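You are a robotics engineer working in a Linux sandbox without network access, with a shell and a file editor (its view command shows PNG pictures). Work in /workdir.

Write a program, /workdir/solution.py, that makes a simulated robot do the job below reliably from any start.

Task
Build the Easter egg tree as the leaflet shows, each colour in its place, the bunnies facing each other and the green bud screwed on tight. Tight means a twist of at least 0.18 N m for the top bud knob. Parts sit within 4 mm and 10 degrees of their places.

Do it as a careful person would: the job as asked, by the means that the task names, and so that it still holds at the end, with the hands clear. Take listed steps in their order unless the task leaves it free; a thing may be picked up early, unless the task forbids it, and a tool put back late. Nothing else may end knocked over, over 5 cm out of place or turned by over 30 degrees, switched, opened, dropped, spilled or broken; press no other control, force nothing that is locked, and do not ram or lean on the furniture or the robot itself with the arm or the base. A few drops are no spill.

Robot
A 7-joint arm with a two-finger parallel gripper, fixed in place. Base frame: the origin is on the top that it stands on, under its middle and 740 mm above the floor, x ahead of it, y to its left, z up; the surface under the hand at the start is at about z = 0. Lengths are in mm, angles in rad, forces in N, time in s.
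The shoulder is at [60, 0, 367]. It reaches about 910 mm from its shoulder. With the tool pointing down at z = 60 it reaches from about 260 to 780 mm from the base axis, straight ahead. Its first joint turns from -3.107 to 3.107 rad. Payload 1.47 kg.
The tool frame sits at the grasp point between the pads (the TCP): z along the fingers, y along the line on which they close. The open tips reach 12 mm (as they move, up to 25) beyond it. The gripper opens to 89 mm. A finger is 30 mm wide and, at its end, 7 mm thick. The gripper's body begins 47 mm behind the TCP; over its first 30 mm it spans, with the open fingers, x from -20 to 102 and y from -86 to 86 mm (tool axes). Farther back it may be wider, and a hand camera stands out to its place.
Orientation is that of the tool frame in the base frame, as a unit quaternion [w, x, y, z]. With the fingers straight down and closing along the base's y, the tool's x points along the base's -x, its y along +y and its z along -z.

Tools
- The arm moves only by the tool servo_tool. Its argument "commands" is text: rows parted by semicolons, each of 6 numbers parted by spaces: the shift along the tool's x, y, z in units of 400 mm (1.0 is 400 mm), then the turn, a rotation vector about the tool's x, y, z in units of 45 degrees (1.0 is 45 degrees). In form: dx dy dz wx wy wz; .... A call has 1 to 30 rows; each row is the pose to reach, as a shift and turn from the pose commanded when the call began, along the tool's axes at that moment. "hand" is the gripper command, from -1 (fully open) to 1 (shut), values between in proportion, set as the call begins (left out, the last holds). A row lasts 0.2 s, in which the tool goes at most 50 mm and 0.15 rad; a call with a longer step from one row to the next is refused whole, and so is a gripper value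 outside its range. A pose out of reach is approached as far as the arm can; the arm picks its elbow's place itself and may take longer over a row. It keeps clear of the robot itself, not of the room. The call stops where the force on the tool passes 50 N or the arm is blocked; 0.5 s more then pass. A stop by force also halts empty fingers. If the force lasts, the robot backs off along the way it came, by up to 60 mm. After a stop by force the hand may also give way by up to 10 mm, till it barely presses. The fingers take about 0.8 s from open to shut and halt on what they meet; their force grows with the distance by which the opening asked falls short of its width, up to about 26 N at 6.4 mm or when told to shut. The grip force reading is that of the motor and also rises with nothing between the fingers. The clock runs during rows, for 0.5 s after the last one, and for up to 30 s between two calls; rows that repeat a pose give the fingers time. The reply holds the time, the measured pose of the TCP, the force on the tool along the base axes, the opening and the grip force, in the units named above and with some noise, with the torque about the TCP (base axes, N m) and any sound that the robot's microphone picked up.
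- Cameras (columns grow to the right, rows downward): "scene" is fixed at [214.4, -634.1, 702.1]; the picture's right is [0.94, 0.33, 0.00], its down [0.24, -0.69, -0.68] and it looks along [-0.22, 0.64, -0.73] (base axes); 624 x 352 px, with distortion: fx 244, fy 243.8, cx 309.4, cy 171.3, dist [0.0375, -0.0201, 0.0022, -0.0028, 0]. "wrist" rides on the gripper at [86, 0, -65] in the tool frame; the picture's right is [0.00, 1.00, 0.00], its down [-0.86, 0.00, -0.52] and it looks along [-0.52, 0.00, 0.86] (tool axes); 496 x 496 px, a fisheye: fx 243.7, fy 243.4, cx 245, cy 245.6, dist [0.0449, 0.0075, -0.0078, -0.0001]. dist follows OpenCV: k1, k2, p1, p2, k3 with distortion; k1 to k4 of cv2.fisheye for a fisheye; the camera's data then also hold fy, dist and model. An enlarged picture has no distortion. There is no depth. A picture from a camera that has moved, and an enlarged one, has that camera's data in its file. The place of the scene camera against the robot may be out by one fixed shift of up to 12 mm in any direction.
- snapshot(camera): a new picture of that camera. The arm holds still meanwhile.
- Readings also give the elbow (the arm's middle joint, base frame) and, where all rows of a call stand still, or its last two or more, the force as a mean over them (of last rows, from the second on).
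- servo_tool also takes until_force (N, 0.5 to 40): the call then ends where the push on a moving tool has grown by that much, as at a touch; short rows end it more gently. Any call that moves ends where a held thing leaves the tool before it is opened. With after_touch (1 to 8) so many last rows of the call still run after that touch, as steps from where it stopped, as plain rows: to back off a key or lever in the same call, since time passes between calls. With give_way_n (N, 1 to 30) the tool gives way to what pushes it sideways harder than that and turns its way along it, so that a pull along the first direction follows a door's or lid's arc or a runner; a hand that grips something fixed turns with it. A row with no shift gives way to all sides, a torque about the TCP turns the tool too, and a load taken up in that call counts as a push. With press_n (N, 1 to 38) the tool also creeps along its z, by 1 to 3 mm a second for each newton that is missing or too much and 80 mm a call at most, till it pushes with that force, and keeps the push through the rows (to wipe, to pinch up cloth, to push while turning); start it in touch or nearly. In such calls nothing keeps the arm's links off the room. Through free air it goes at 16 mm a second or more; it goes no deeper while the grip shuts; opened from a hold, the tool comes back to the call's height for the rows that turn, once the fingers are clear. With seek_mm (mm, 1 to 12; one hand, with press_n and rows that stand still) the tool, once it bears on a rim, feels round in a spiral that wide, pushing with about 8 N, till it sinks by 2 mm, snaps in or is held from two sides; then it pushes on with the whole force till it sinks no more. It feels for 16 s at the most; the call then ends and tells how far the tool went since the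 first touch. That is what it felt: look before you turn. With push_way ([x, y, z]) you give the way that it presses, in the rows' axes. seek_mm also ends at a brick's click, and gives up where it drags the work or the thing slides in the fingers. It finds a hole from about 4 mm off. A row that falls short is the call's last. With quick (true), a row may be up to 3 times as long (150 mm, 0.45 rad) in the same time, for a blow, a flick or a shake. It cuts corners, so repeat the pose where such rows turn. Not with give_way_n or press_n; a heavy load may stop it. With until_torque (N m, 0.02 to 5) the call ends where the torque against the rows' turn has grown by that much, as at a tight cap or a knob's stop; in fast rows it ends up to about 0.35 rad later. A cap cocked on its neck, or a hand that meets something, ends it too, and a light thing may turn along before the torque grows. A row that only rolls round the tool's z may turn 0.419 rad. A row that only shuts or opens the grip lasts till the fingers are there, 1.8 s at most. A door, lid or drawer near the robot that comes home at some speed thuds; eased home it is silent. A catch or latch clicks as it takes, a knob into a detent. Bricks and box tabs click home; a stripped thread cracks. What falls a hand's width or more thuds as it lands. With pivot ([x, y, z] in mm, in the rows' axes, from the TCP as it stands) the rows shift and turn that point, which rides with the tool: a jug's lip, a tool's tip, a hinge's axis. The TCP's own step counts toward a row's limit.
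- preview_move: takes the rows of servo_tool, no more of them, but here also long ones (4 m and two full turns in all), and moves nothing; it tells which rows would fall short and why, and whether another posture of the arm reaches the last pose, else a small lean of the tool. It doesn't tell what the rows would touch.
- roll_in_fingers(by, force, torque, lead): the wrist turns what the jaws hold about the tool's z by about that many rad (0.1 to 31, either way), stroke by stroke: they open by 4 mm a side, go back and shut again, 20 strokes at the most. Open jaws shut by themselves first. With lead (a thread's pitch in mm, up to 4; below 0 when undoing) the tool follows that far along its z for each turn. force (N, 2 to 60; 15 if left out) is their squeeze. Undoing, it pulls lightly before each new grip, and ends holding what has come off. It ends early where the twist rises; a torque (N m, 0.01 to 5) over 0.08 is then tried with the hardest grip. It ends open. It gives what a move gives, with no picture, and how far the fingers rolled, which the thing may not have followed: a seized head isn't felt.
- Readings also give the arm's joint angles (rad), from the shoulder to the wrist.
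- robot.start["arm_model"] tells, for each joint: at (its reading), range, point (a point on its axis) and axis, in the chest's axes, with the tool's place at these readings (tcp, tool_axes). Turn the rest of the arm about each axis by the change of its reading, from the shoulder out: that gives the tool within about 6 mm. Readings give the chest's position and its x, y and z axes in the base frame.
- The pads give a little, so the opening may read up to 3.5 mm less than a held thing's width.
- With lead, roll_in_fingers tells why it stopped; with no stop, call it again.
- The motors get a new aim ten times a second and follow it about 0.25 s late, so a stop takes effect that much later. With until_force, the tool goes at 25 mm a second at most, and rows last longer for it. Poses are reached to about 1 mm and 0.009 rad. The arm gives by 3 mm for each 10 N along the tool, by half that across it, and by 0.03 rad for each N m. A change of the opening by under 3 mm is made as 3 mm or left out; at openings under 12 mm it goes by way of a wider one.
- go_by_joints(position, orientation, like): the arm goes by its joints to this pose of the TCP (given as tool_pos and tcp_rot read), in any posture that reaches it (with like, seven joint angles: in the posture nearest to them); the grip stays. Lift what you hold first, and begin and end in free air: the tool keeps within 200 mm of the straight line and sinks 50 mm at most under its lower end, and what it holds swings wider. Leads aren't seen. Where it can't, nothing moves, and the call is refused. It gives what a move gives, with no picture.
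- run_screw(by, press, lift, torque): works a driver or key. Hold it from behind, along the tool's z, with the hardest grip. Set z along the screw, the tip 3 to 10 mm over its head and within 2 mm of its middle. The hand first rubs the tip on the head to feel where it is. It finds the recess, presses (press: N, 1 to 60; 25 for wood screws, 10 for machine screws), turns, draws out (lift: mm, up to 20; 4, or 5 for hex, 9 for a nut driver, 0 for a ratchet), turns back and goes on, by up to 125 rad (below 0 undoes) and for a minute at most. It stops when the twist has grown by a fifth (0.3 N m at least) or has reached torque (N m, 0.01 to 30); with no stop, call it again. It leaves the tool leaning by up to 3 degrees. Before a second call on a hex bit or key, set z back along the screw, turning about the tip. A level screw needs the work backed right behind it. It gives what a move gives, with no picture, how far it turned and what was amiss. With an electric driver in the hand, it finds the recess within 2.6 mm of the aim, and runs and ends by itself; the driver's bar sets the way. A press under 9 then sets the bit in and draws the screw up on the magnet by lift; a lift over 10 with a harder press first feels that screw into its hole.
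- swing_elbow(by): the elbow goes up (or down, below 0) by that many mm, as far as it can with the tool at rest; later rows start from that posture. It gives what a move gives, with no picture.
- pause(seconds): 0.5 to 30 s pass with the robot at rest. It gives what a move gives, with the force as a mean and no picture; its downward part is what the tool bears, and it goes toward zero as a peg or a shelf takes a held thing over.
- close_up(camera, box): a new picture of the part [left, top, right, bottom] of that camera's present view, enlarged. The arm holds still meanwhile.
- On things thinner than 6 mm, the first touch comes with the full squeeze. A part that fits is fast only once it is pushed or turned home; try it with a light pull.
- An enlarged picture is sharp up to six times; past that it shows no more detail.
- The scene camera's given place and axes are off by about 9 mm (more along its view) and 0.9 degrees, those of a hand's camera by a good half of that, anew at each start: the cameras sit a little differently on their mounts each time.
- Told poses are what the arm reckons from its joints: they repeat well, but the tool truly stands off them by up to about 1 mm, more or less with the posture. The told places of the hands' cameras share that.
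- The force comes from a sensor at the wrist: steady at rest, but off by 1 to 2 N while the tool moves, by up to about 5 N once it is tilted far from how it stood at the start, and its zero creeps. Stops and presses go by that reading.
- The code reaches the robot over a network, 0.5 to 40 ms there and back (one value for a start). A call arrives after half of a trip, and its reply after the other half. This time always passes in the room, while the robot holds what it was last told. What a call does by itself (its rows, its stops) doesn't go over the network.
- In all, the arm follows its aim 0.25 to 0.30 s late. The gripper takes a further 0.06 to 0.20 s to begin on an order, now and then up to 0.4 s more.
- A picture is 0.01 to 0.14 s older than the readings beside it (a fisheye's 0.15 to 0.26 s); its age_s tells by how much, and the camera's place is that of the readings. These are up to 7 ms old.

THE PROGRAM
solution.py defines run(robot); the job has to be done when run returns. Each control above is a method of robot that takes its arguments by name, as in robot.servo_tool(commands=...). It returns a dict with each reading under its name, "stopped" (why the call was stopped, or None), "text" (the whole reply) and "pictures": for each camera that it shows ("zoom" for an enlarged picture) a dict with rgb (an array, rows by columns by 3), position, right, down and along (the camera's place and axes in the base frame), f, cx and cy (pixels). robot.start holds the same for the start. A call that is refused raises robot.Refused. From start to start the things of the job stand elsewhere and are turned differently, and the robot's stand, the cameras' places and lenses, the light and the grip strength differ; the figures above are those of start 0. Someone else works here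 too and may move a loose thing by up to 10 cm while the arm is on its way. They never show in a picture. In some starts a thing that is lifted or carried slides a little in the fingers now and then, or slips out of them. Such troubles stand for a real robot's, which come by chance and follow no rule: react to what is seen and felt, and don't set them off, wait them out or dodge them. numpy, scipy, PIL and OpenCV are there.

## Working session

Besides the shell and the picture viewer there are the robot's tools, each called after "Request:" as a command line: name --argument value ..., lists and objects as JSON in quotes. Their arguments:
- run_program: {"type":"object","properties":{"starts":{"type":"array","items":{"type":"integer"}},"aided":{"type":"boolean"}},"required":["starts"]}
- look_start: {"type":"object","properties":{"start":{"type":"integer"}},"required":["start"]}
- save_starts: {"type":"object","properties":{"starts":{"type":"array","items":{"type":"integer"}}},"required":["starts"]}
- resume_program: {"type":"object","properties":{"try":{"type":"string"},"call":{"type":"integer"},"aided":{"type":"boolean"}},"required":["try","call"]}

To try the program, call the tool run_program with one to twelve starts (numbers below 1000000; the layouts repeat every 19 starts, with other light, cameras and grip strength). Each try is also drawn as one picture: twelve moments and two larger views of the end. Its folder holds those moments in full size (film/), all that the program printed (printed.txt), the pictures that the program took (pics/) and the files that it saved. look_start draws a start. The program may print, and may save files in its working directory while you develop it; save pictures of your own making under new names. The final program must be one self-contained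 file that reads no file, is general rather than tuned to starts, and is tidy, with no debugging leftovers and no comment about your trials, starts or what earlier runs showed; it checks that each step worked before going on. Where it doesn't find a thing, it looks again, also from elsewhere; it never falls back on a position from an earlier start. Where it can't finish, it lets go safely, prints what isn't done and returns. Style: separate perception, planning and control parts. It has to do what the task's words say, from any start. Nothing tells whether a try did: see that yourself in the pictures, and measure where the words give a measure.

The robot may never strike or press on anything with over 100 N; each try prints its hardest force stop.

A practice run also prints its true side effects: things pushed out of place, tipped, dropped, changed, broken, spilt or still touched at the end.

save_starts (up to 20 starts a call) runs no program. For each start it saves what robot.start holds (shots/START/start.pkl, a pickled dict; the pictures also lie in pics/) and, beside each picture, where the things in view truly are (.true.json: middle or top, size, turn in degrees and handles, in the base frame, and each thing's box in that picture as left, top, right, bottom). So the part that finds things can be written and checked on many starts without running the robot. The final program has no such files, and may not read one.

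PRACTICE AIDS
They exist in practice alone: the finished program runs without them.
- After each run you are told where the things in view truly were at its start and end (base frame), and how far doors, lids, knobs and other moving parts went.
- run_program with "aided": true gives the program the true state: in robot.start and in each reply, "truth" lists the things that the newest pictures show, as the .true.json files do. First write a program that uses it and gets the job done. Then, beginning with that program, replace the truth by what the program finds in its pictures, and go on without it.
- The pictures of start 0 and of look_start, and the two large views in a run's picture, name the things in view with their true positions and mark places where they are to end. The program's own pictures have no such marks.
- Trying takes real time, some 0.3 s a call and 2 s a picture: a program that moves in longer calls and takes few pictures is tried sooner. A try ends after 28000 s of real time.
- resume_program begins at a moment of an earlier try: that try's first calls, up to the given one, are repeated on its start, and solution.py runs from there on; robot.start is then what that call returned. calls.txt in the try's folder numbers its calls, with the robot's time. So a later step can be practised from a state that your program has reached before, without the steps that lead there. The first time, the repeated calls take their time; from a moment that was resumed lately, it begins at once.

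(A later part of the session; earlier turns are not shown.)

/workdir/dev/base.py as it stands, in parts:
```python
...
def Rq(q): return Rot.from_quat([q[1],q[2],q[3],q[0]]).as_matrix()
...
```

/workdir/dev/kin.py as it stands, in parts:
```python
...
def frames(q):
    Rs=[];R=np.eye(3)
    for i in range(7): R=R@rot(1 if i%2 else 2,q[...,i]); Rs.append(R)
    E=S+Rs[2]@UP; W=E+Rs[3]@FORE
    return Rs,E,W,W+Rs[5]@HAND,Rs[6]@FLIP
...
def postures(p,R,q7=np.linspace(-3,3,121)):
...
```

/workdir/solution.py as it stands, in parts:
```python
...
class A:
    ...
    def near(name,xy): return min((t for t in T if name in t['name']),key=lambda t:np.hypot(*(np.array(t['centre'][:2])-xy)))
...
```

View /workdir/tmp/b.png

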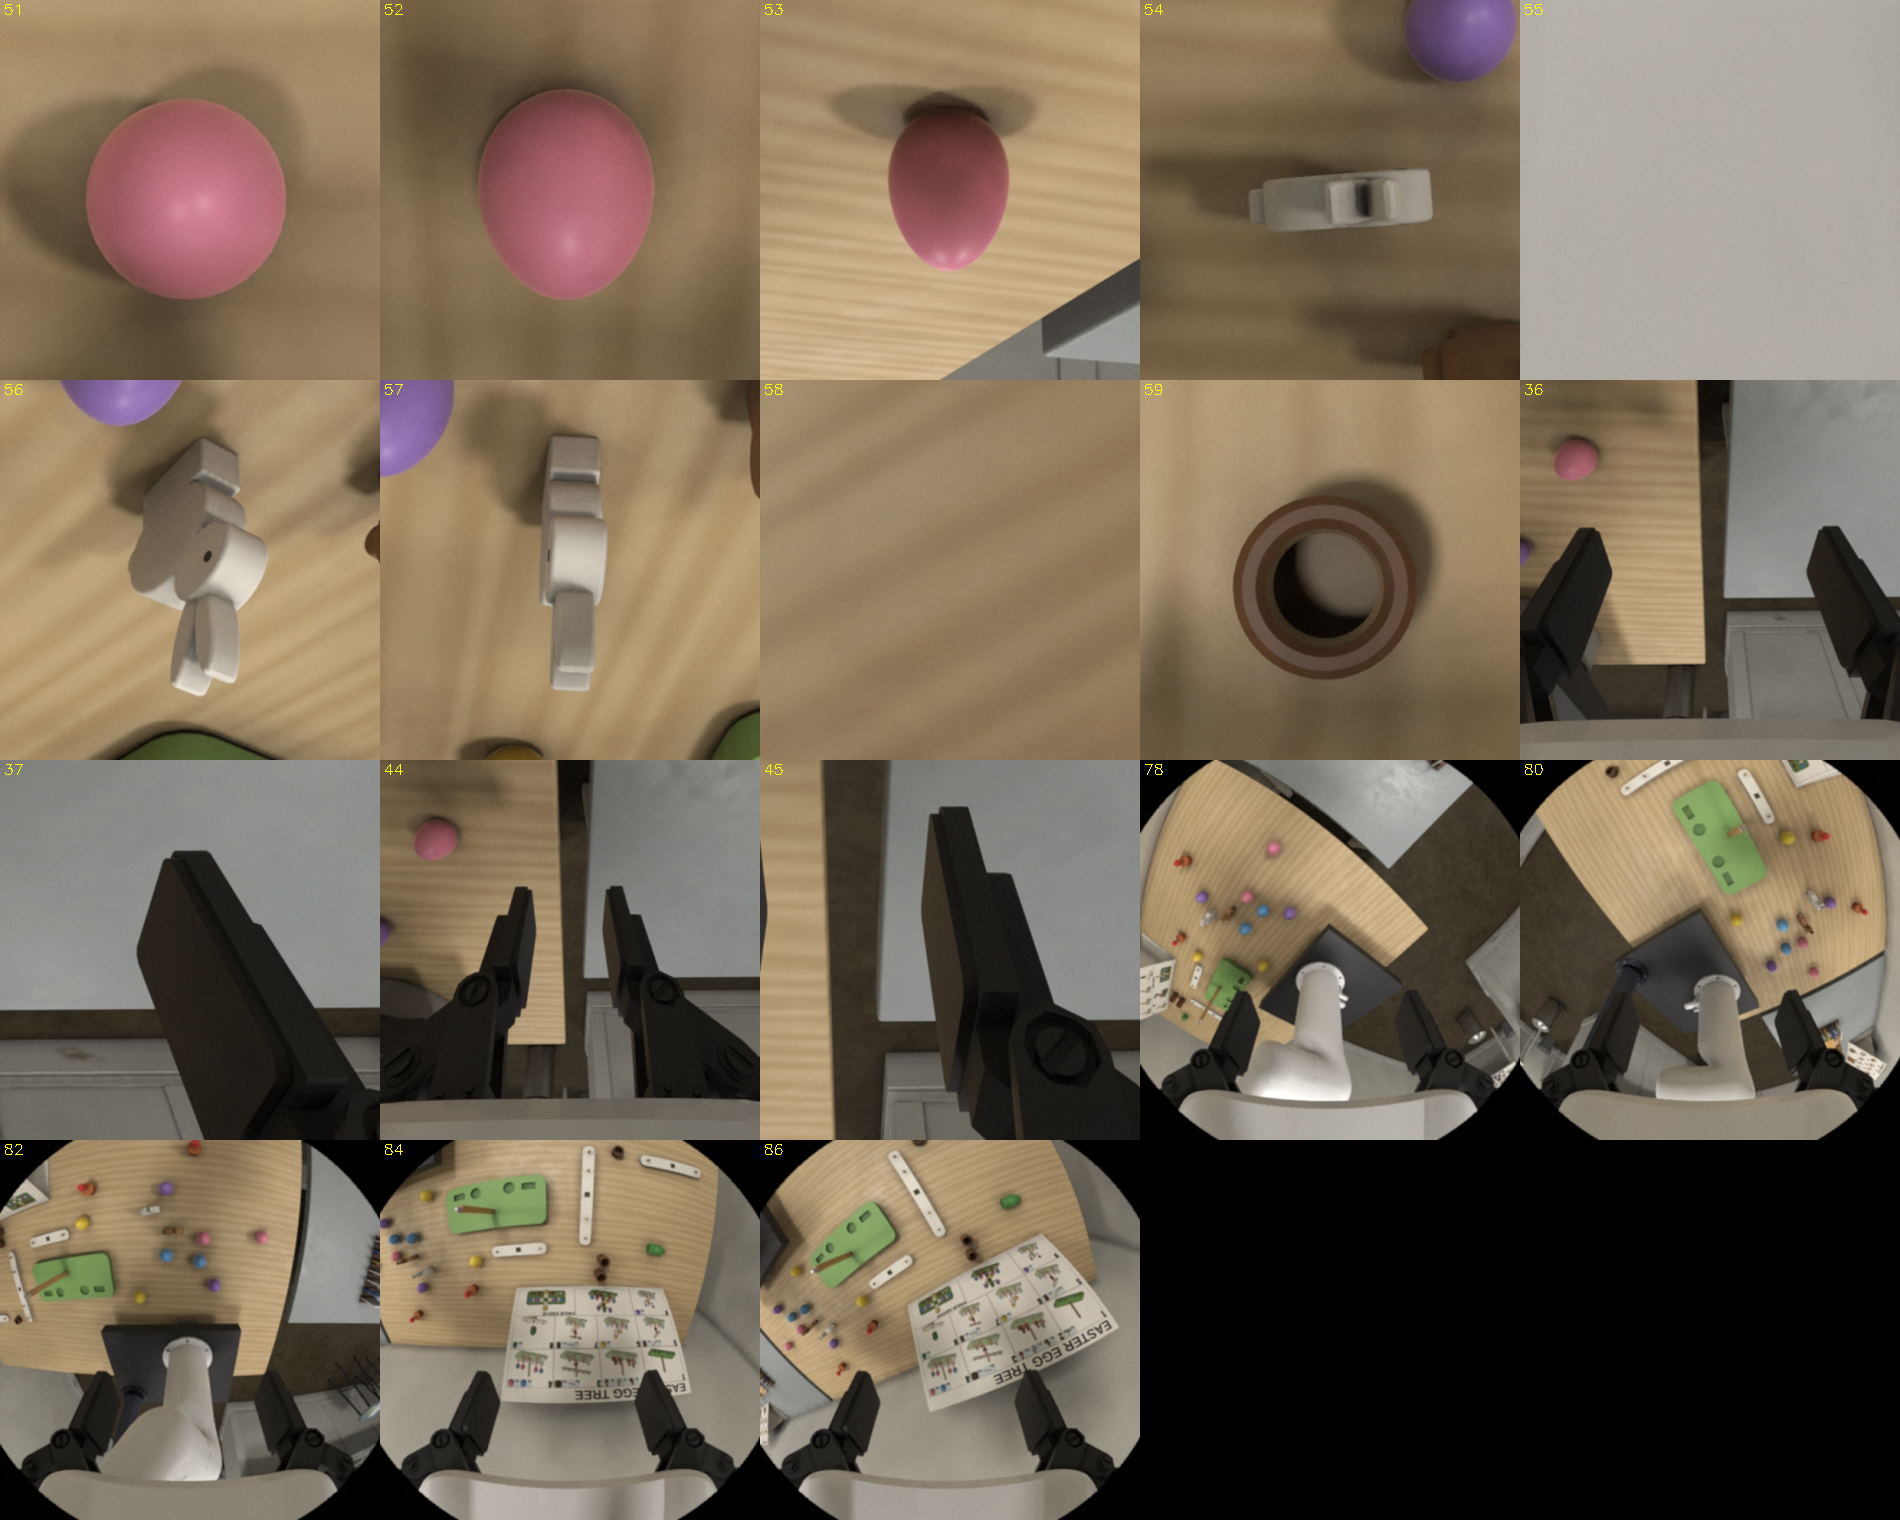

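View /workdir/tmp/a.png

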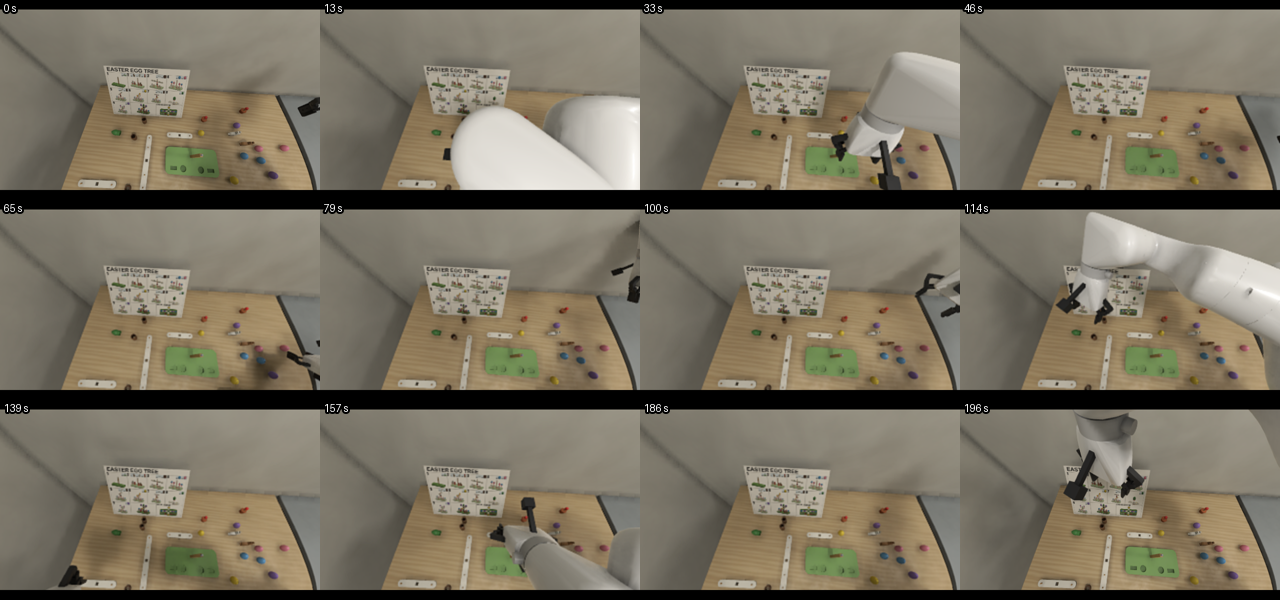

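```bash
cd /workdir
cd dev; python3 - <<'E'
from base import *; from kin import *
np.set_printoptions(precision=4,suppress=True,linewidth=150)
L=pickle.load(open('../runs/006_start8/log.pkl','rb'))
D=[]
for l in L:
    p=l['pic'];R=Rq(l['rot']); C=np.c_[p['right'],p['down'],p['along']]
    D.append(np.r_[R.T@(p['position']-l['pos']),Rot.from_matrix(R.T@C).as_rotvec()])
D=np.array(D); print(D[::5]); print(D.mean(0),D.std(0))
for i in range(0,10): print(L[i]['pic']['position'],L[i]['pic']['along'],L[i]['pic']['f'],L[i]['pic']['cx'],L[i]['pic']['age_s'])
print([l['gap'] for l in L[35:51:4]])
E
```

```text
[[ 85.9759   0.6435 -64.3753  -0.4258  -0.4267   1.5272]
 [ 86.4392   0.7291 -64.7891  -0.425   -0.4252   1.5264]
 [ 85.6667  -0.075  -64.6518  -0.4252  -0.4253   1.5275]
 [ 86.0065  -0.5079 -64.6548  -0.4262  -0.4242   1.5271]
 [ 86.9698   0.2112 -64.4098  -0.4269  -0.4256   1.5271]
 [ 86.4256  -0.5785 -64.121   -0.4266  -0.4273   1.5266]
 [ 85.7479   0.2461 -64.3187  -0.427   -0.4256   1.5271]
 [ 85.9711   0.4004 -64.2716  -0.4249  -0.4257   1.5268]
 [ 85.8711   0.4002 -64.2714  -0.4249  -0.4257   1.5269]
 [ 85.9713   0.4002 -64.1716  -0.4249  -0.4258   1.5269]
 [ 85.9711   0.4004 -64.2716  -0.4248  -0.4258   1.527 ]
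 [ 86.0378   0.0582 -65.253   -0.4264  -0.4268   1.527 ]
 [ 85.9717  -0.7295 -64.6391  -0.4267  -0.4254   1.5285]
 [ 86.7139   0.0201 -64.3833  -0.4252  -0.4241   1.5274]
 [ 85.8357   0.4381 -64.5364  -0.427   -0.4256   1.5261]
 [ 85.8728   0.6567 -64.3705  -0.4272  -0.4253   1.5268]
 [ 85.7105  -0.2245 -64.3181  -0.4253  -0.4265   1.5267]
 [ 86.47    -0.6443 -64.4743  -0.4241  -0.4248   1.5267]]
[ 86.1253   0.1316 -64.4347  -0.4259  -0.4257   1.5271] [0.3904 0.4656 0.2379 0.0009 0.0008 0.0006]
[378.1 322.  379.1] [-0.3577 -0.0016 -0.9339] 243.7 245.0 0.194
[378.1 322.  379.1] [-0.3577 -0.0016 -0.9339] 475.9 249.2 0.204
[378.1 322.  379.1] [-0.3576 -0.0016 -0.9339] 1071.0 454.8 0.191
[378.1 322.  379.1] [-0.3576 -0.0016 -0.9339] 1072.2 45.8 0.201
[378.1 322.1 379.1] [-0.3576 -0.0016 -0.9339] 1387.7 247.8 0.188
[416.8 130.8 348.4] [-0.423   0.505  -0.7523] 243.7 245.0 0.208
[416.8 130.8 348.4] [-0.423   0.5051 -0.7523] 547.6 249.2 0.195
[416.8 130.8 348.5] [-0.423   0.5051 -0.7523] 1286.6 339.1 0.205
[416.8 130.8 348.5] [-0.423   0.5051 -0.7523] 1066.3 68.4 0.192
[416.8 130.8 348.5] [-0.423   0.5051 -0.7523] 1327.1 307.1 0.202
[88.8, 58.0, 32.8, 12.8]
```

```bash
cd /workdir/dev; python3 - <<'E'
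from base import *; from kin import *
np.set_printoptions(precision=2,suppress=True,linewidth=150)
L=pickle.load(open('../runs/006_start8/log.pkl','rb'))
seen=[]
for l in L:
    if not seen or np.abs(np.array(l['q'])-seen[-1]['q']).max()>.01: seen.append(l)
M=np.array([[0,1,0],[-.8559,0,-.5172],[-.5172,0,.8559]]).T
for l in seen:
    p=l['pic'];R=Rq(l['rot']); C=np.c_[p['right'],p['down'],p['along']]; f=frames(np.array(l['q']))
    Rc=C@M.T
    print(np.array(l['pos']),'cam-tool',p['position']-Rc@[86.3,0,-64.5]-l['pos'],'fk-tool',f[3]-l['pos'],'rot',Rot.from_matrix(Rc@R.T).as_rotvec()*1000,Rot.from_matrix(f[4]@R.T).as_rotvec()*1000)
E
```

```text
[304.9 322.5 300.5] cam-tool [-0.34 -0.68 -0.15] fk-tool [ 0.05  0.11 -0.03] rot [0.63 0.47 1.2 ] [ 0.73  0.5  -0.41]
[355.5 205.3 299.8] cam-tool [-0.52 -0.73  0.17] fk-tool [-0.1   0.11  0.11] rot [ 0.   -1.43  2.01] [ 1.25 -1.71  0.38]
[256.8 455.  311.6] cam-tool [-0.01 -0.58  0.13] fk-tool [ 0.46 -0.19  0.43] rot [0.84 0.43 1.02] [ 1.49 -0.13 -1.49]
[226.  360.  300.5] cam-tool [-0.07 -0.38  0.03] fk-tool [0.16 0.13 0.29] rot [ 1.36 -0.26  1.64] [ 2.35 -0.71  0.63]
[257.2 316.6 305.4] cam-tool [-0.37 -0.62  0.18] fk-tool [-0.7  -0.2  -0.61] rot [0.48 0.94 1.23] [-1.42  0.94  1.22]
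[271.7 323.  305.3] cam-tool [-0.15 -0.5  -0.22] fk-tool [-0.08  0.54 -0.15] rot [-0.18 -1.37  1.71] [ 0.25 -1.03 -0.37]
[387.2 478.  313.3] cam-tool [-0.08 -0.72  0.01] fk-tool [0.4  0.13 0.38] rot [-0.44  0.26  1.57] [ 0.88 -1.46  0.42]
[ 372.5 -300.1  149.8] cam-tool [-0.29 -0.47 -0.29] fk-tool [ 0.36  0.02 -0.04] rot [ 0.94 -0.69  1.57] [ 0.14 -1.96 -0.24]
[ 308.3 -180.6   80.6] cam-tool [-0.51 -0.6  -0.04] fk-tool [ 0.26 -0.44  0.16] rot [ 0.04 -0.6   2.59] [-0.44 -1.41  0.93]
[ 349.  -215.9  123. ] cam-tool [-0.6  -0.48 -0.06] fk-tool [ 0.13 -0.41  0.12] rot [0.49 0.66 0.78] [-0.23 -0.9  -1.01]
[ 501.1 -126.8  139.7] cam-tool [-0.28 -0.57 -0.42] fk-tool [ 0.16  0.08 -0.25] rot [-0.43 -0.4   1.15] [-0.68 -1.35  2.05]
[364.1  81.8 138.1] cam-tool [-0.42 -0.34 -0.13] fk-tool [ 0.08  0.43 -0.12] rot [1.24 1.43 0.67] [1.08 1.53 0.99]
[669.2 197.5 413.6] cam-tool [-0.62 -0.66  0.07] fk-tool [0.3  0.38 0.1 ] rot [-1.06  0.06  1.34] [0.   0.05 0.12]
[458.5  18.2 157.7] cam-tool [-0.58 -0.76 -0.19] fk-tool [-0.29  0.38 -0.44] rot [0.39 1.19 0.27] [0.14 0.89 0.32]
[421.7 -15.6 170.4] cam-tool [-0.4  -0.66 -0.08] fk-tool [-0.22  0.19 -0.21] rot [1.34 0.41 2.41] [1.52 0.92 1.06]
[387.1 607.6  95.1] cam-tool [-0.46 -0.6  -0.16] fk-tool [0.39 0.1  0.34] rot [-0.76  0.85 -0.22] [ 0.8  -0.46 -1.71]
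[131.  580.2  81.6] cam-tool [-0.09 -0.61 -0.2 ] fk-tool [ 0.6   0.17 -0.02] rot [-0.35  0.7   0.29] [ 0.19  0.63 -3.12]
[162.1 732.  131.9] cam-tool [-0.39 -0.65 -0.05] fk-tool [0.34 0.59 1.21] rot [ 0.31 -0.79 -0.27] [ 2.95 -1.66 -2.43]
[141.8 692.4 159.6] cam-tool [-0.17 -0.56 -0.34] fk-tool [ 0.11  0.63 -0.27] rot [-1.56  0.04  1.5 ] [-0.32 -1.4   0.89]
[246.6 508.5 192.1] cam-tool [-0.51 -0.66 -0.01] fk-tool [-0.17 -0.35 -0.96] rot [ 1.36 -0.82  0.45] [-0.07 -0.51 -0.69]
[339.3 377.2 212. ] cam-tool [-0.48 -0.66 -0.19] fk-tool [-0.17 -0.5  -0.59] rot [-1.47  0.64  1.95] [-1.69  1.19 -0.16]
[421.  263.8 246.7] cam-tool [-0.61 -0.46 -0.19] fk-tool [-0.18 -0.11 -0.05] rot [1.01 0.55 1.05] [ 1.31 -0.3  -0.61]
[479.7 377.1 255.7] cam-tool [-0.46 -0.87 -0.08] fk-tool [ 0.26 -0.8  -0.21] rot [-0.72  0.52  1.9 ] [-0.64  1.04 -1.12]
[ 197.6 -196.   409.1] cam-tool [-0.39 -0.44 -0.24] fk-tool [-0.38  0.03 -0.71] rot [ 0.67 -0.31  1.72] [ 2.45 -0.68 -0.03]
[175.5 250.9 409.1] cam-tool [-0.44 -0.43 -0.19] fk-tool [ 0.01 -0.07  0.24] rot [0.57 1.04 1.51] [ 1.05 -0.36  0.62]
[281.6  -0.1 409.1] cam-tool [-0.74 -0.26 -0.25] fk-tool [-0.08  0.25 -0.13] rot [0.45 0.58 1.02] [ 0.95 -0.54 -0.14]
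[408.6 500.2 429.7] cam-tool [-0.28 -0.54 -0.18] fk-tool [-0.47  0.12 -0.77] rot [-1.    1.72  1.9 ] [-2.32  2.22  0.81]
[428.4 525.4 429.3] cam-tool [-0.31 -0.26 -0.22] fk-tool [ 0.38  0.33 -0.08] rot [0.71 0.82 2.16] [ 1.76 -0.41  1.87]
```

```bash
cd /workdir/dev; cat > vis0.py <<'E'
import numpy as np, cv2
from scipy.spatial.transform import Rotation
def pose(p=(0,0,0),R=None):
    T=np.eye(4); T[:3,3]=p
    if R is not None: T[:3,:3]=R
    return T
def twist(v): return pose(v[:3],Rotation.from_rotvec(v[3:]).as_matrix())
def apply(T,X): return X@T[:3,:3].T+T[:3,3]
inv=np.linalg.inv
def unit(v): return v/(np.linalg.norm(v,axis=-1,keepdims=True)+1e-12)
class View:
    def __init__(s,pic):
        s.pic=pic; s.rgb=pic['rgb']; U,_,V=np.linalg.svd(np.c_[pic['right'],pic['down'],pic['along']]); s.told=pose(pic['position'],U@V)
        s.img=cv2.GaussianBlur(s.rgb.astype(np.float32),(0,0),.8)
    def pixels(s,X):
        p=s.pic
        if p.get('model')=='fisheye':
            r=np.hypot(X[:,0],X[:,1])+1e-9; t=np.arctan2(r,X[:,2]); k=p['dist']; t2=t*t
            xy=X[:,:2]*(t*(1+t2*(k[0]+t2*(k[1]+t2*(k[2]+t2*k[3]))))/r)[:,None]
        else: xy=X[:,:2]/np.maximum(X[:,2:],1e-3)
        return xy*[p['f'],p.get('fy',p['f'])]+[p['cx'],p['cy']]
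class Solid:
    def __init__(s,rings,rim=False):
        m,n,_=rings.shape; s.V=rings.reshape(-1,3); s.rim=rim
        j,i=np.mgrid[:m,:n]; v=j*n+i; nx=j*n+(i+1)%n
        s.E=np.r_[np.c_[v.ravel(),nx.ravel()],np.c_[v[:-1].ravel(),v[1:].ravel()]]
        if rim: return
        c=s.V.mean(0); N=unit(np.cross(s.V[nx[1:]]-s.V[v[:-1]],s.V[v[1:]]-s.V[nx[:-1]])).reshape(-1,3)
        cap=unit(np.cross(rings[0]-rings[0].mean(0),np.roll(rings[0],1,0)-rings[0].mean(0)).sum(0))
        N=np.r_[N,[cap,cap]]; P=np.r_[s.V[v[:-1].ravel()],rings[[0,-1],0]]
        s.N=N*np.sign(((P-c)*N).sum(1))[:,None]; s.D=(s.N*P).sum(1); nf=(m-1)*n
        s.F=np.r_[np.c_[np.where(j==0,nf,v-n).ravel(),np.where(j==m-1,nf+1,v).ravel()],np.c_[v[:-1].ravel(),(j*n+(i-1)%n)[:-1].ravel()]]
        s.sharp=(s.N[s.F[:,0]]*s.N[s.F[:,1]]).sum(1)<.5
    def edges(s,eye):
        if s.rim: return s.E
        f=(s.N@eye>s.D)[s.F]; return s.E[(f[:,0]!=f[:,1])|(s.sharp&f[:,0])]
    def hides(s,eye,X):
        if s.rim: return np.zeros(len(X),bool)
        a=s.D-.15-s.N@eye; b=(X-eye)@s.N.T; t=a/np.where(abs(b)<1e-9,1e-9,b)
        return np.where(b<0,t,0).max(1)<np.minimum(np.where(b>=0,t,1).min(1),1)
def prism(poly,z0,z1): return Solid(np.array([np.c_[poly,np.full(len(poly),z)] for z in (z0,z1)]))
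def rim(poly,z): return Solid(np.c_[poly,np.full(len(poly),z)][None],True)
def circle(r,c=(0,0),n=32): a=np.arange(n)*2*np.pi/n; return np.c_[np.cos(a),np.sin(a)]*r+c
def rect(l,w,c=(0,0)): return np.array([[1,1],[-1,1],[-1,-1],[1,-1]])*[l/2,w/2]+c
def rounded(l,w,r,n=5):
    return np.array([[sx*(l/2-r)+r*np.cos(a),sy*(w/2-r)+r*np.sin(a)] for k,(sx,sy) in enumerate(((1,1),(-1,1),(-1,-1),(1,-1))) for a in (k+np.linspace(0,1,n))*np.pi/2])
def lathe(prof,c=(0,0),n=32): return Solid(np.array([np.c_[circle(r,c,n),np.full(n,z)] for r,z in prof]))
def outline(view,C,solids,step=5,block=()):
    """C: model->camera. returns (solid,v0,v1,t),X,uv,normal"""
    eye=inv(C)[:3,3]; out=[]
    for k,so in enumerate(solids):
        E=so.edges(eye); Y=apply(C,so.V); uv=view.pixels(Y); E=E[(Y[E,2]>10).all(1)]
        if not len(E): continue
        ln=np.minimum(np.linalg.norm(uv[E[:,1]]-uv[E[:,0]],axis=1),2000); cum=np.cumsum(ln); at=np.arange(step/2,cum[-1],step)
        e=np.searchsorted(cum,at); t=1-(cum[e]-at)/ln[e]; a,b=so.V[E[e,0]],so.V[E[e,1]]; X=a+t[:,None]*(b-a)
        u=view.pixels(apply(C,X)); d=unit(view.pixels(apply(C,X+.1*unit(b-a)))-u); ok=(u>6).all(1)&(u<np.array(view.rgb.shape[1::-1])-7).all(1)
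        for o in list(solids)+list(block):
            if o is not so and ok.any(): ok[ok]&=~o.hides(eye,X[ok])
        out.append(np.c_[np.full(len(e),k),E[e],t,X,u,-d[:,1],d[:,0]][ok])
    o=np.vstack(out) if out else np.zeros((0,11)); return o[:,:4],o[:,4:7],o[:,7:9],o[:,9:]
def search(view,u,n,reach):
    d=np.arange(-np.ceil(reach)-2,np.ceil(reach)+2.1,.5); tg=n[:,::-1]*[1,-1]; P=0
    for k in (-2,0,2):
        g=(u[:,None]+d[:,None]*n[:,None]+k*tg[:,None]).astype(np.float32); P=P+cv2.remap(view.img,g[...,0],g[...,1],cv2.INTER_CUBIC,borderMode=cv2.BORDER_REPLICATE)/3
    G=np.linalg.norm(P[:,4:]-P[:,:-4],axis=2); d=d[2:-2]; rel=G/(P[:,2:-2].mean(2)+25)
    pk=np.zeros_like(G,bool); pk[:,1:-1]=(G[:,1:-1]>=G[:,:-2])&(G[:,1:-1]>G[:,2:])
    sc=np.where(pk,np.sqrt(rel)*np.exp(-(d/reach)**2),0); k=np.clip(sc.argmax(1),1,len(d)-2); i=np.arange(len(u))
    a,b,c=G[i,k-1],G[i,k],G[i,k+1]; off=d[k]+.25*(a-c)/np.minimum(a-2*b+c,-1e-6)
    return off,(sc[i,k]>0)&(rel[i,k]>.06)
E
cat > meas.py <<'E'
from vis0 import *; from view import *; import pickle
from scipy.optimize import least_squares
np.set_printoptions(precision=2,suppress=True,linewidth=170)
def fit(views,build,place,P,free,reaches=(20,10,5,3,2.5),prior={},show=None,step=6,mm=False):
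    """build(P,i)->solids ; place(P,i,view)->model->camera"""
    P=dict(P)
    for reach in reaches:
        M=[]
        for i,v in enumerate(views):
            ix,X,u,n=outline(v,place(P,i,v),build(P,i),step)
            if not len(u): M.append(None); continue
            off,ok=search(v,u,n,reach); M.append((ix[ok],(u+off[:,None]*n)[ok],n[ok]))
        def res(x,split=False):
            Q=dict(P,**dict(zip(free,x))); r=[]; cache={}
            for i,(v,m) in enumerate(zip(views,M)):
                if m is None: continue
                key=getattr(v,'key',0)
                if key not in cache: S=build(Q,i); cache[key]=(np.vstack([s.V for s in S]),np.r_[0,np.cumsum([len(s.V) for s in S])])
                V,o=cache[key]; ix,u,n=m; k=o[ix[:,0].astype(int)]; a=V[k+ix[:,1].astype(int)]; b=V[k+ix[:,2].astype(int)]
                r.append(((v.pixels(apply(place(Q,i,v),a+ix[:,3:]*(b-a)))-u)*n).sum(1))
            if split: return r
            return np.concatenate(r+[np.array([(Q[k]-m)/s for k,(m,s) in prior.items()]),(x-x0)*.3])
        x0=np.array([P[k] for k in free],float)
        sol=least_squares(res,x0,loss='soft_l1' if reach>4 else 'cauchy',f_scale=max(.5,reach/6),max_nfev=8,diff_step=None); P.update(zip(free,sol.x))
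    print('med px',np.array([np.median(abs(r)) if len(r) else 0 for r in res(sol.x,True)])); print({k:round(float(P[k]),2) for k in free})
    if show is not None:
        L=[]
        for i in show:
            v=views[i]; ix,X,u,n=outline(v,place(P,i,v),build(P,i),7); im=v.rgb.copy()
            for p in u: cv2.circle(im,tuple((p*16).astype(int)),12,(0,255,255),-1,cv2.LINE_AA,4)
            L.append(im)
        out(L,4,'a',None,show)
    return P
def tw(P,pre): return twist(np.array([P.get(pre+k,0) for k in 'xyz']+[np.radians(P.get(pre+'r'+k,0)) for k in 'xyz']))
def six(pre): return [pre+k for k in ('x','y','z','rx','ry','rz')]
E
cat > m1.py <<'E'
from meas import *
L=pickle.load(open('../runs/006_start8/log.pkl','rb'))
ids=[i for i in range(35) if i%5]; V=[View(L[i]['pic']) for i in ids]
def stand(P,i):
    H=P['H']; S=[prism(rounded(P['L'],P['W'],P['r']),0,H),prism(rect(P['pw'],P['pw'],(0,P['py'])),H,P['ph']),lathe([(P['sr'],P['ph']),(P['sr'],P['sh']-P['sc']),(P['sr']-P['sc'],P['sh'])],(0,P['py']),24)]
    for s in (1,-1): S+=[rim(rect(P['sl'],P['sw'],(s*P['sx'],P['sy'])),H),rim(circle(P['cr'],(s*P['cx'],P['cy'])),H)]
    return S
P=dict(H=20,L=260,W=120,r=20,pw=12,py=16,ph=180,sr=4,sh=194,sc=.7,sl=32,sw=16,sx=90,sy=-34,cr=14,cx=43,cy=-34,ox=257,oy=323,oz=0,orz=-90)
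P.update({k:0 for k in six('m')})
def place(P,i,v): return inv(v.told@tw(P,'m')@tw(P,'v%d'%(ids[i]//5)))@tw(P,'o')
V0=V; ids0=ids; ids=ids0[::4]; V=V0[::4]
P=fit(V,stand,place,P,six('m')+['ox','oy','orz','H','py','sx','sy','cx','cy'],(20,14,10,6,4))
ids=ids0;V=V0
sh=['H','L','W','r','pw','py','ph','sr','sh','sc','sl','sw','sx','sy','cr','cx','cy']
P=fit(V,stand,place,P,six('m')+['ox','oy','oz','orz']+sh,(14,8,5,3,3),step=10)
ex=[k for j in range(7) for k in six('v%d'%j)]; P.update({k:0 for k in ex})
P=fit(V,stand,place,P,six('m')+['ox','oy','oz','orz']+[s for s in sh if s!='L']+ex,(3,2.5),prior={k:(0,.02 if 'r' in k else .2) for k in ex},show=[0,1,3,4,6,7,25,27],step=10)
pickle.dump(P,open('P8.pkl','wb'))
E
time python3 m1.py
```

```text
med px [0.22 0.39 0.31 0.41 0.24 0.34 0.34]
{'mx': 0.96, 'my': -2.02, 'mz': 1.43, 'mrx': -0.07, 'mry': -0.07, 'mrz': 0.51, 'ox': 256.34, 'oy': 322.95, 'orz': -90.07, 'H': 20.69, 'py': 20.15, 'sx': 90.29, 'sy': -33.99, 'cx': 43.16, 'cy': -34.01}
med px [0.25 0.37 0.29 0.45 0.2  0.21 0.25 0.24 0.31 0.45 0.68 0.68 0.29 0.37 0.4  0.9  0.31 0.45 0.37 0.41 0.4  0.69 0.95 0.56 0.24 0.45 0.2  0.45]
{'mx': 1.01, 'my': -2.72, 'mz': 2.09, 'mrx': -0.18, 'mry': -0.1, 'mrz': 0.58, 'ox': 256.4, 'oy': 323.04, 'oz': 1.72, 'orz': -90.13, 'H': 19.48, 'L': 260.04, 'W': 119.67, 'r': 19.96, 'pw': 11.42, 'py': 20.2, 'ph': 177.96, 'sr': 3.86, 'sh': 192.53, 'sc': 2.27, 'sl': 32.26, 'sw': 16.11, 'sx': 90.08, 'sy': -33.92, 'cr': 14.16, 'cx': 43.03, 'cy': -34.02}
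med px [0.21 0.27 0.23 0.34 0.22 0.3  0.28 0.4  0.24 0.23 0.4  0.39 0.29 0.28 0.24 0.59 0.3  0.29 0.28 0.22 0.21 0.33 0.37 0.25 0.18 0.25 0.26 0.29]
{'mx': 0.16, 'my': -2.09, 'mz': 1.4, 'mrx': -0.14, 'mry': 0.05, 'mrz': 0.41, 'ox': 256.32, 'oy': 322.91, 'oz': 2.19, 'orz': -89.9, 'H': 19.54, 'W': 119.73, 'r': 19.79, 'pw': 11.53, 'py': 20.19, 'ph': 178.33, 'sr': 3.96, 'sh': 192.97, 'sc': 2.59, 'sl': 32.2, 'sw': 16.16, 'sx': 90.11, 'sy': -33.92, 'cr': 14.16, 'cx': 43.06, 'cy': -34.0, 'v0x': 0.37, 'v0y': -0.2, 'v0z': 0.25, 'v0rx': -0.0, 'v0ry': -0.0, 'v0rz': 0.0, 'v1x': 0.03, 'v1y': -0.05, 'v1z': 0.23, 'v1rx': 0.0, 'v1ry': 0.0, 'v1rz': -0.05, 'v2x': -0.04, 'v2y': 0.23, 'v2z': -0.04, 'v2rx': -0.0, 'v2ry': 0.0, 'v2rz': 0.0, 'v3x': 0.01, 'v3y': 0.03, 'v3z': 0.01, 'v3rx': 0.04, 'v3ry': -0.05, 'v3rz': -0.04, 'v4x': -0.03, 'v4y': 0.01, 'v4z': 0.26, 'v4rx': 0.05, 'v4ry': -0.0, 'v4rz': 0.01, 'v5x': 0.33, 'v5y': -0.01, 'v5z': -0.09, 'v5rx': 0.06, 'v5ry': 0.0, 'v5rz': -0.1, 'v6x': -0.3, 'v6y': 0.02, 'v6z': -0.2, 'v6rx': -0.0, 'v6ry': -0.0, 'v6rz': -0.0}
real	0m8.003s
user	0m12.343s
sys	0m0.288s
```

View /workdir/tmp/a.png

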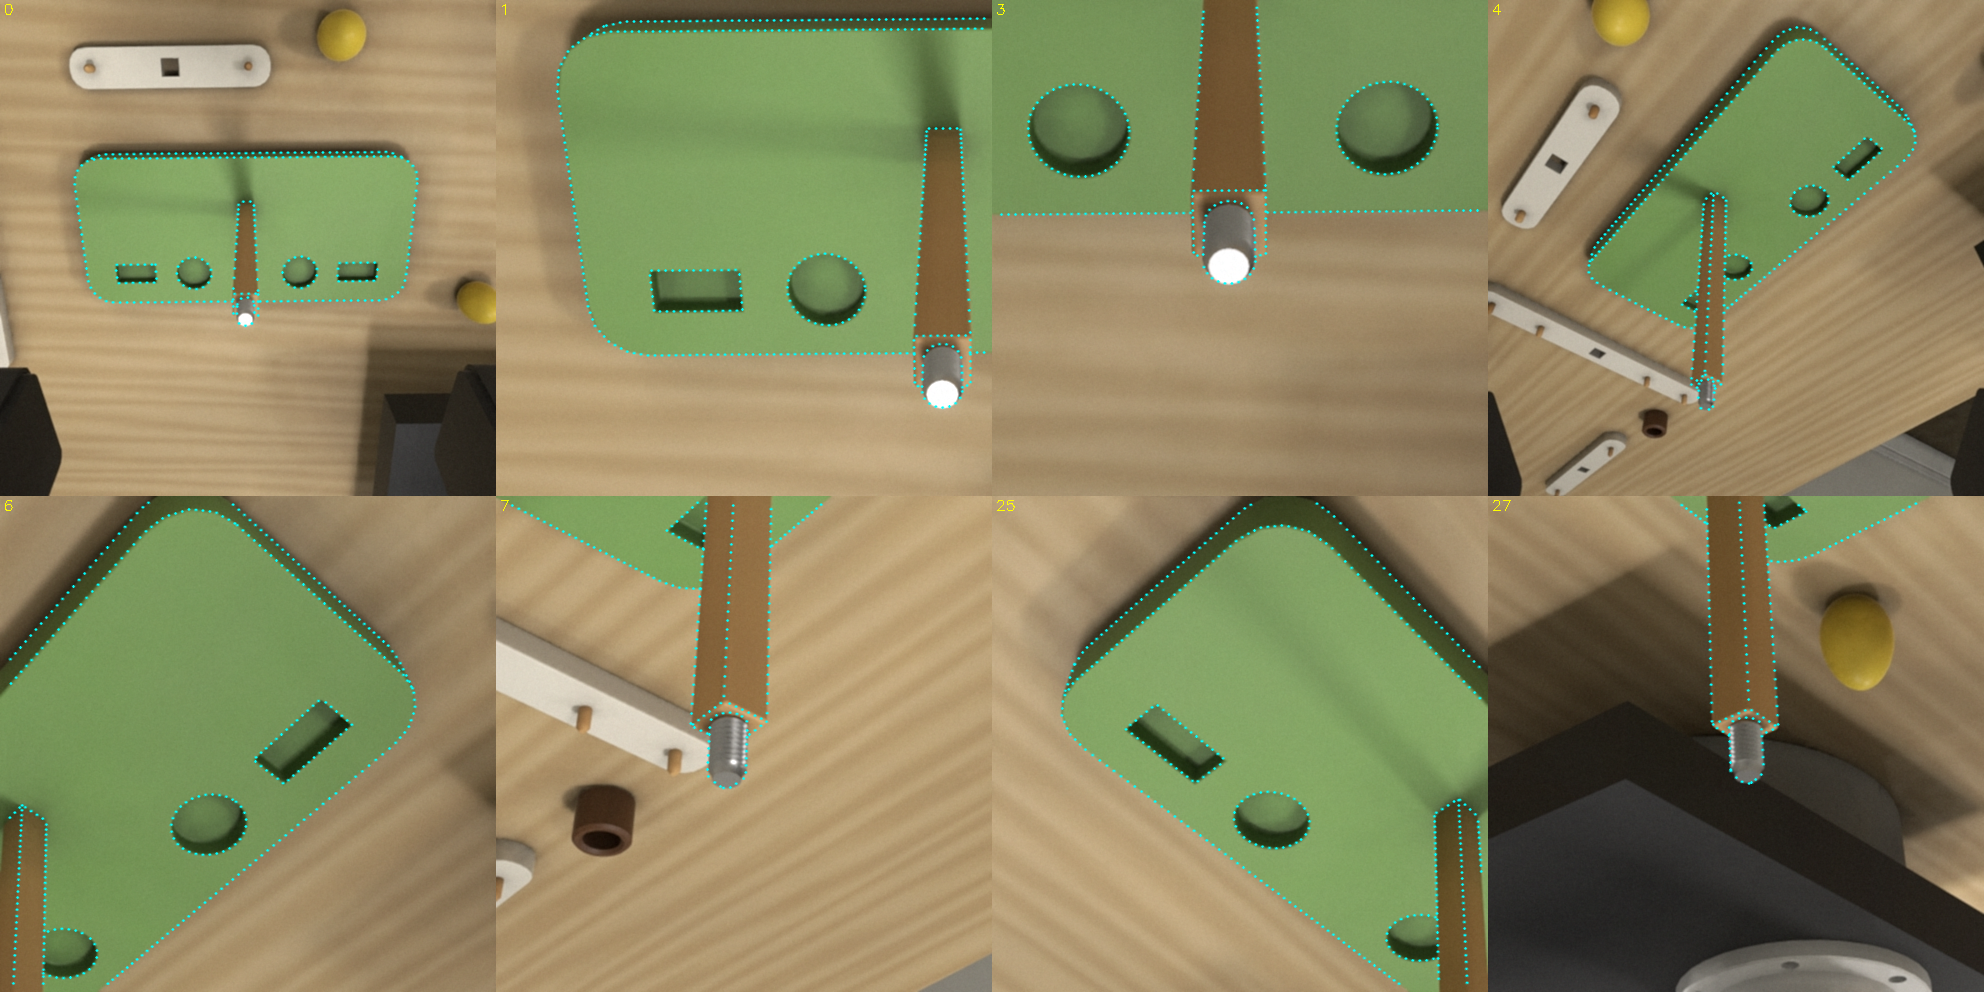

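```bash
cd /workdir/dev; cat > m2.py <<'E'
from meas import *
L=pickle.load(open('../runs/006_start8/log.pkl','rb')); P=pickle.load(open('P8.pkl','rb'))
ids=[i for i in range(35,51) if (i-35)%4>1]; V=[View(L[i]['pic']) for i in ids]
for v,i in zip(V,ids): v.key=i; v.gap=L[i]['gap']; v.rgb=(255*(v.rgb/255.)**.5).astype(np.uint8)
MOUNT=pose([86.3,0,-64.5],np.array([[0,1,0],[-.8559,0,-.5172],[-.5172,0,.8559]]).T)
def yprism(poly,y0,y1): return Solid(np.array([np.c_[poly[:,0],np.full(len(poly),y),poly[:,1]] for y in (y0,y1)]))
def fing(P,i):
    g=V[i].gap/2+P['dg']; tip=55*np.cos(np.arcsin((g-9)/55))-29.9; S=[]
    for s in (1,-1):
        S+=[yprism(rounded(2*P['w1'],P['l1'],P['r1'])+[0,tip+P['z1']-P['l1']/2],s*g,s*(g+P['t1'])),yprism(rounded(2*P['w2'],42,P['r2'])+[0,tip+P['z2']-21],s*(g+P['t1']),s*(g+P['t2']))]
    return S
def place(P,i,v): return inv(MOUNT@tw(P,'m'))
P.update(dg=0,w1=15,l1=38,r1=4,z1=-1,t1=1.5,w2=16,r2=5,z2=0,t2=6)
P=fit(V,fing,place,P,['mx','my','mz'],(20,14,8,5))
P=fit(V,fing,place,P,['mx','my','mz','mrz','mrx','mry','w1','r1','z1','t1','w2','r2','t2','l1'],(8,5,4,3,3),show=list(range(8)),prior={'mrx':(-.15,.01),'mry':(0,.01)})
E
python3 m2.py
```

```text
med px [2.16 2.16 1.77 1.9  1.44 1.27 0.84 0.89]
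{'mx': 0.56, 'my': -1.5, 'mz': 3.04}
med px [0.53 0.39 0.68 0.43 0.7  0.59 0.43 0.42]
{'mx': 0.6, 'my': -0.98, 'mz': 1.89, 'mrz': 0.42, 'mrx': 0.29, 'mry': 0.04, 'w1': 15.23, 'r1': 4.12, 'z1': -1.82, 't1': 2.01, 'w2': 15.24, 'r2': 3.96, 't2': 7.07, 'l1': 37.35}
```

View /workdir/tmp/a.png

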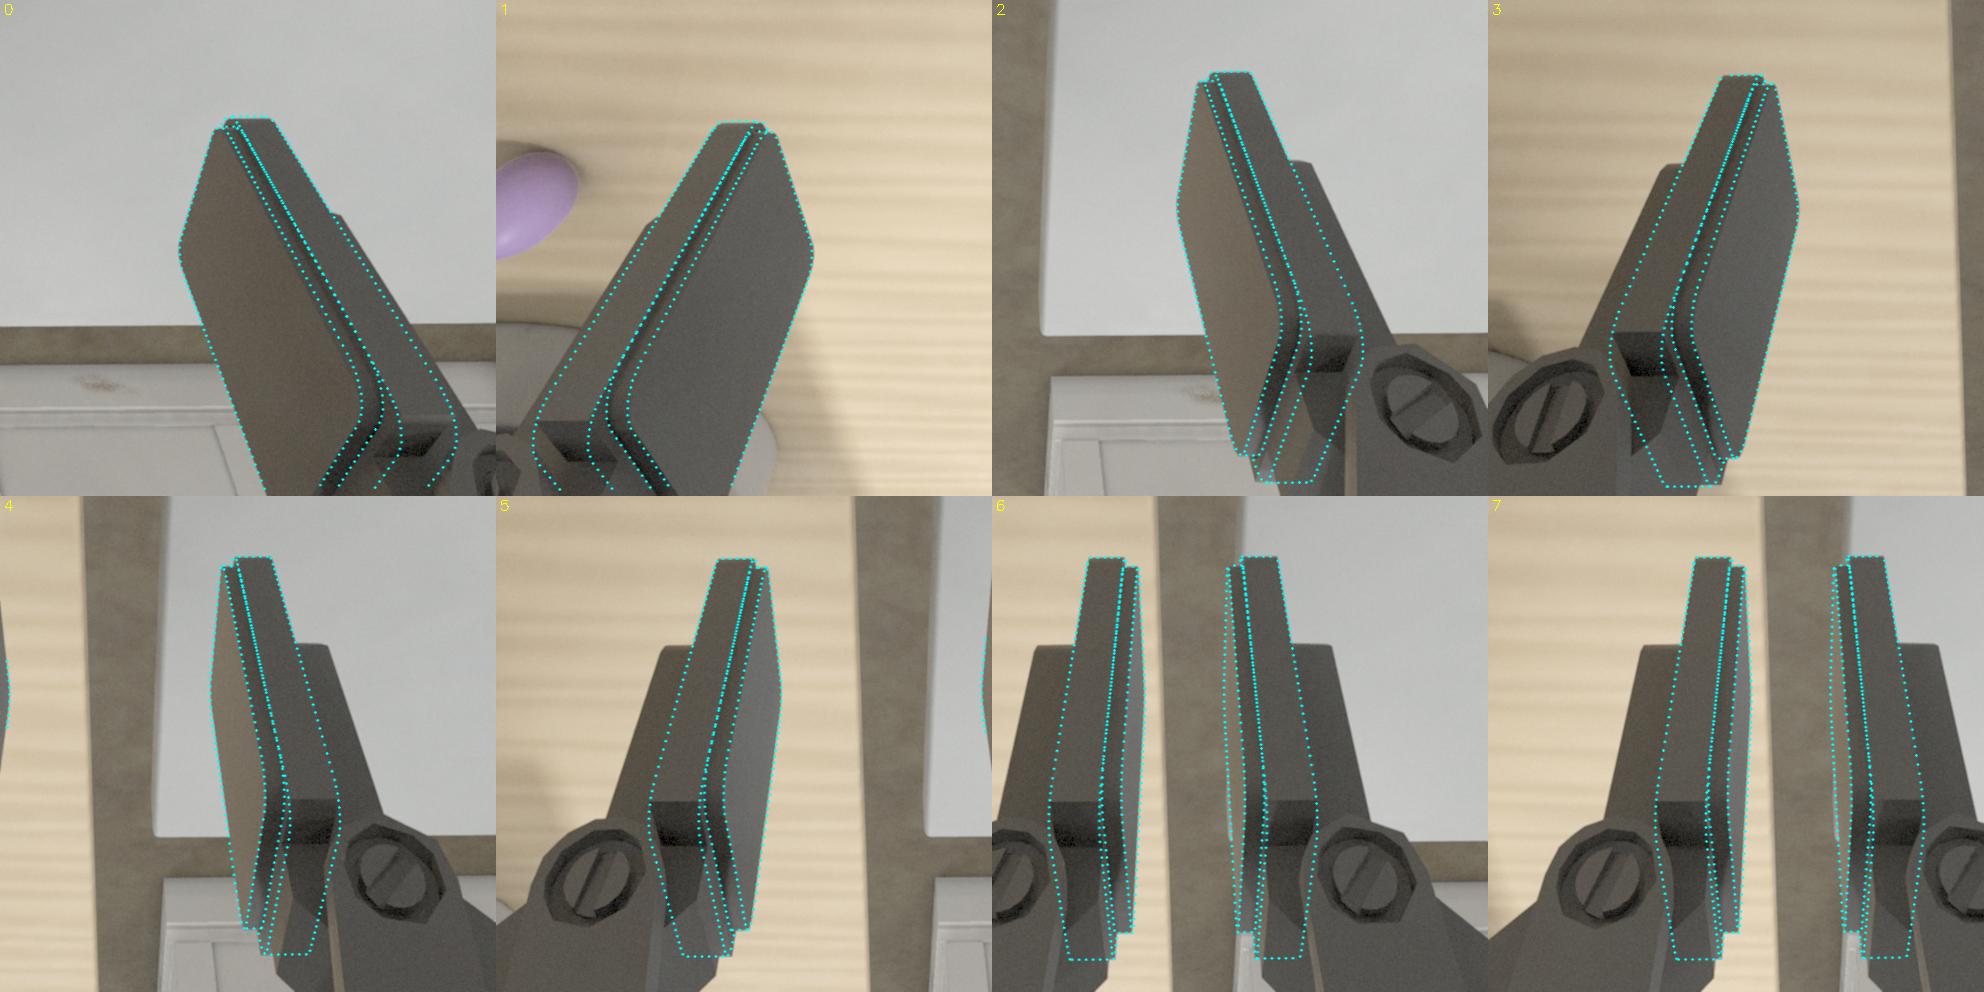

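```bash
cd /workdir/dev; cat > m3.py <<'E'
from meas import *
L=pickle.load(open('../runs/006_start8/log.pkl','rb')); P=pickle.load(open('P8.pkl','rb'))
def ortho(v,z,x0,x1,y0,y1,s):
    X,Y=np.meshgrid(np.arange(x1,x0,-s),np.arange(y1,y0,-s),indexing='ij'); u=v.pixels(apply(inv(v.told@tw(P,'m')),np.c_[X.ravel(),Y.ravel(),np.full(X.size,z)])).reshape(X.shape+(2,)).astype(np.float32)
    im=cv2.remap(v.rgb,u[...,0],u[...,1],cv2.INTER_LINEAR)
    for x in range(int(np.ceil(x0/100)*100),x1,100):
        cv2.line(im,(0,int((x1-x)/s)),(2000,int((x1-x)/s)),(0,200,255),1); cv2.putText(im,str(x),(0,int((x1-x)/s)),0,.4,(255,255,0))
    for y in range(int(np.ceil(y0/100)*100),y1,100):
        cv2.line(im,(int((y1-y)/s),0),(int((y1-y)/s),2000),(0,200,255),1); cv2.putText(im,str(y),(int((y1-y)/s),12),0,.4,(255,255,0))
    return im
out([ortho(View(L[82]['pic']),20,-200,750,-350,600,1.6),ortho(View(L[84]['pic']),16,0,950,0,950,1.6),ortho(View(L[80]['pic']),100,-250,225,-200,275,.8)],3)
E
python3 m3.py
```

```text
(no output)
```

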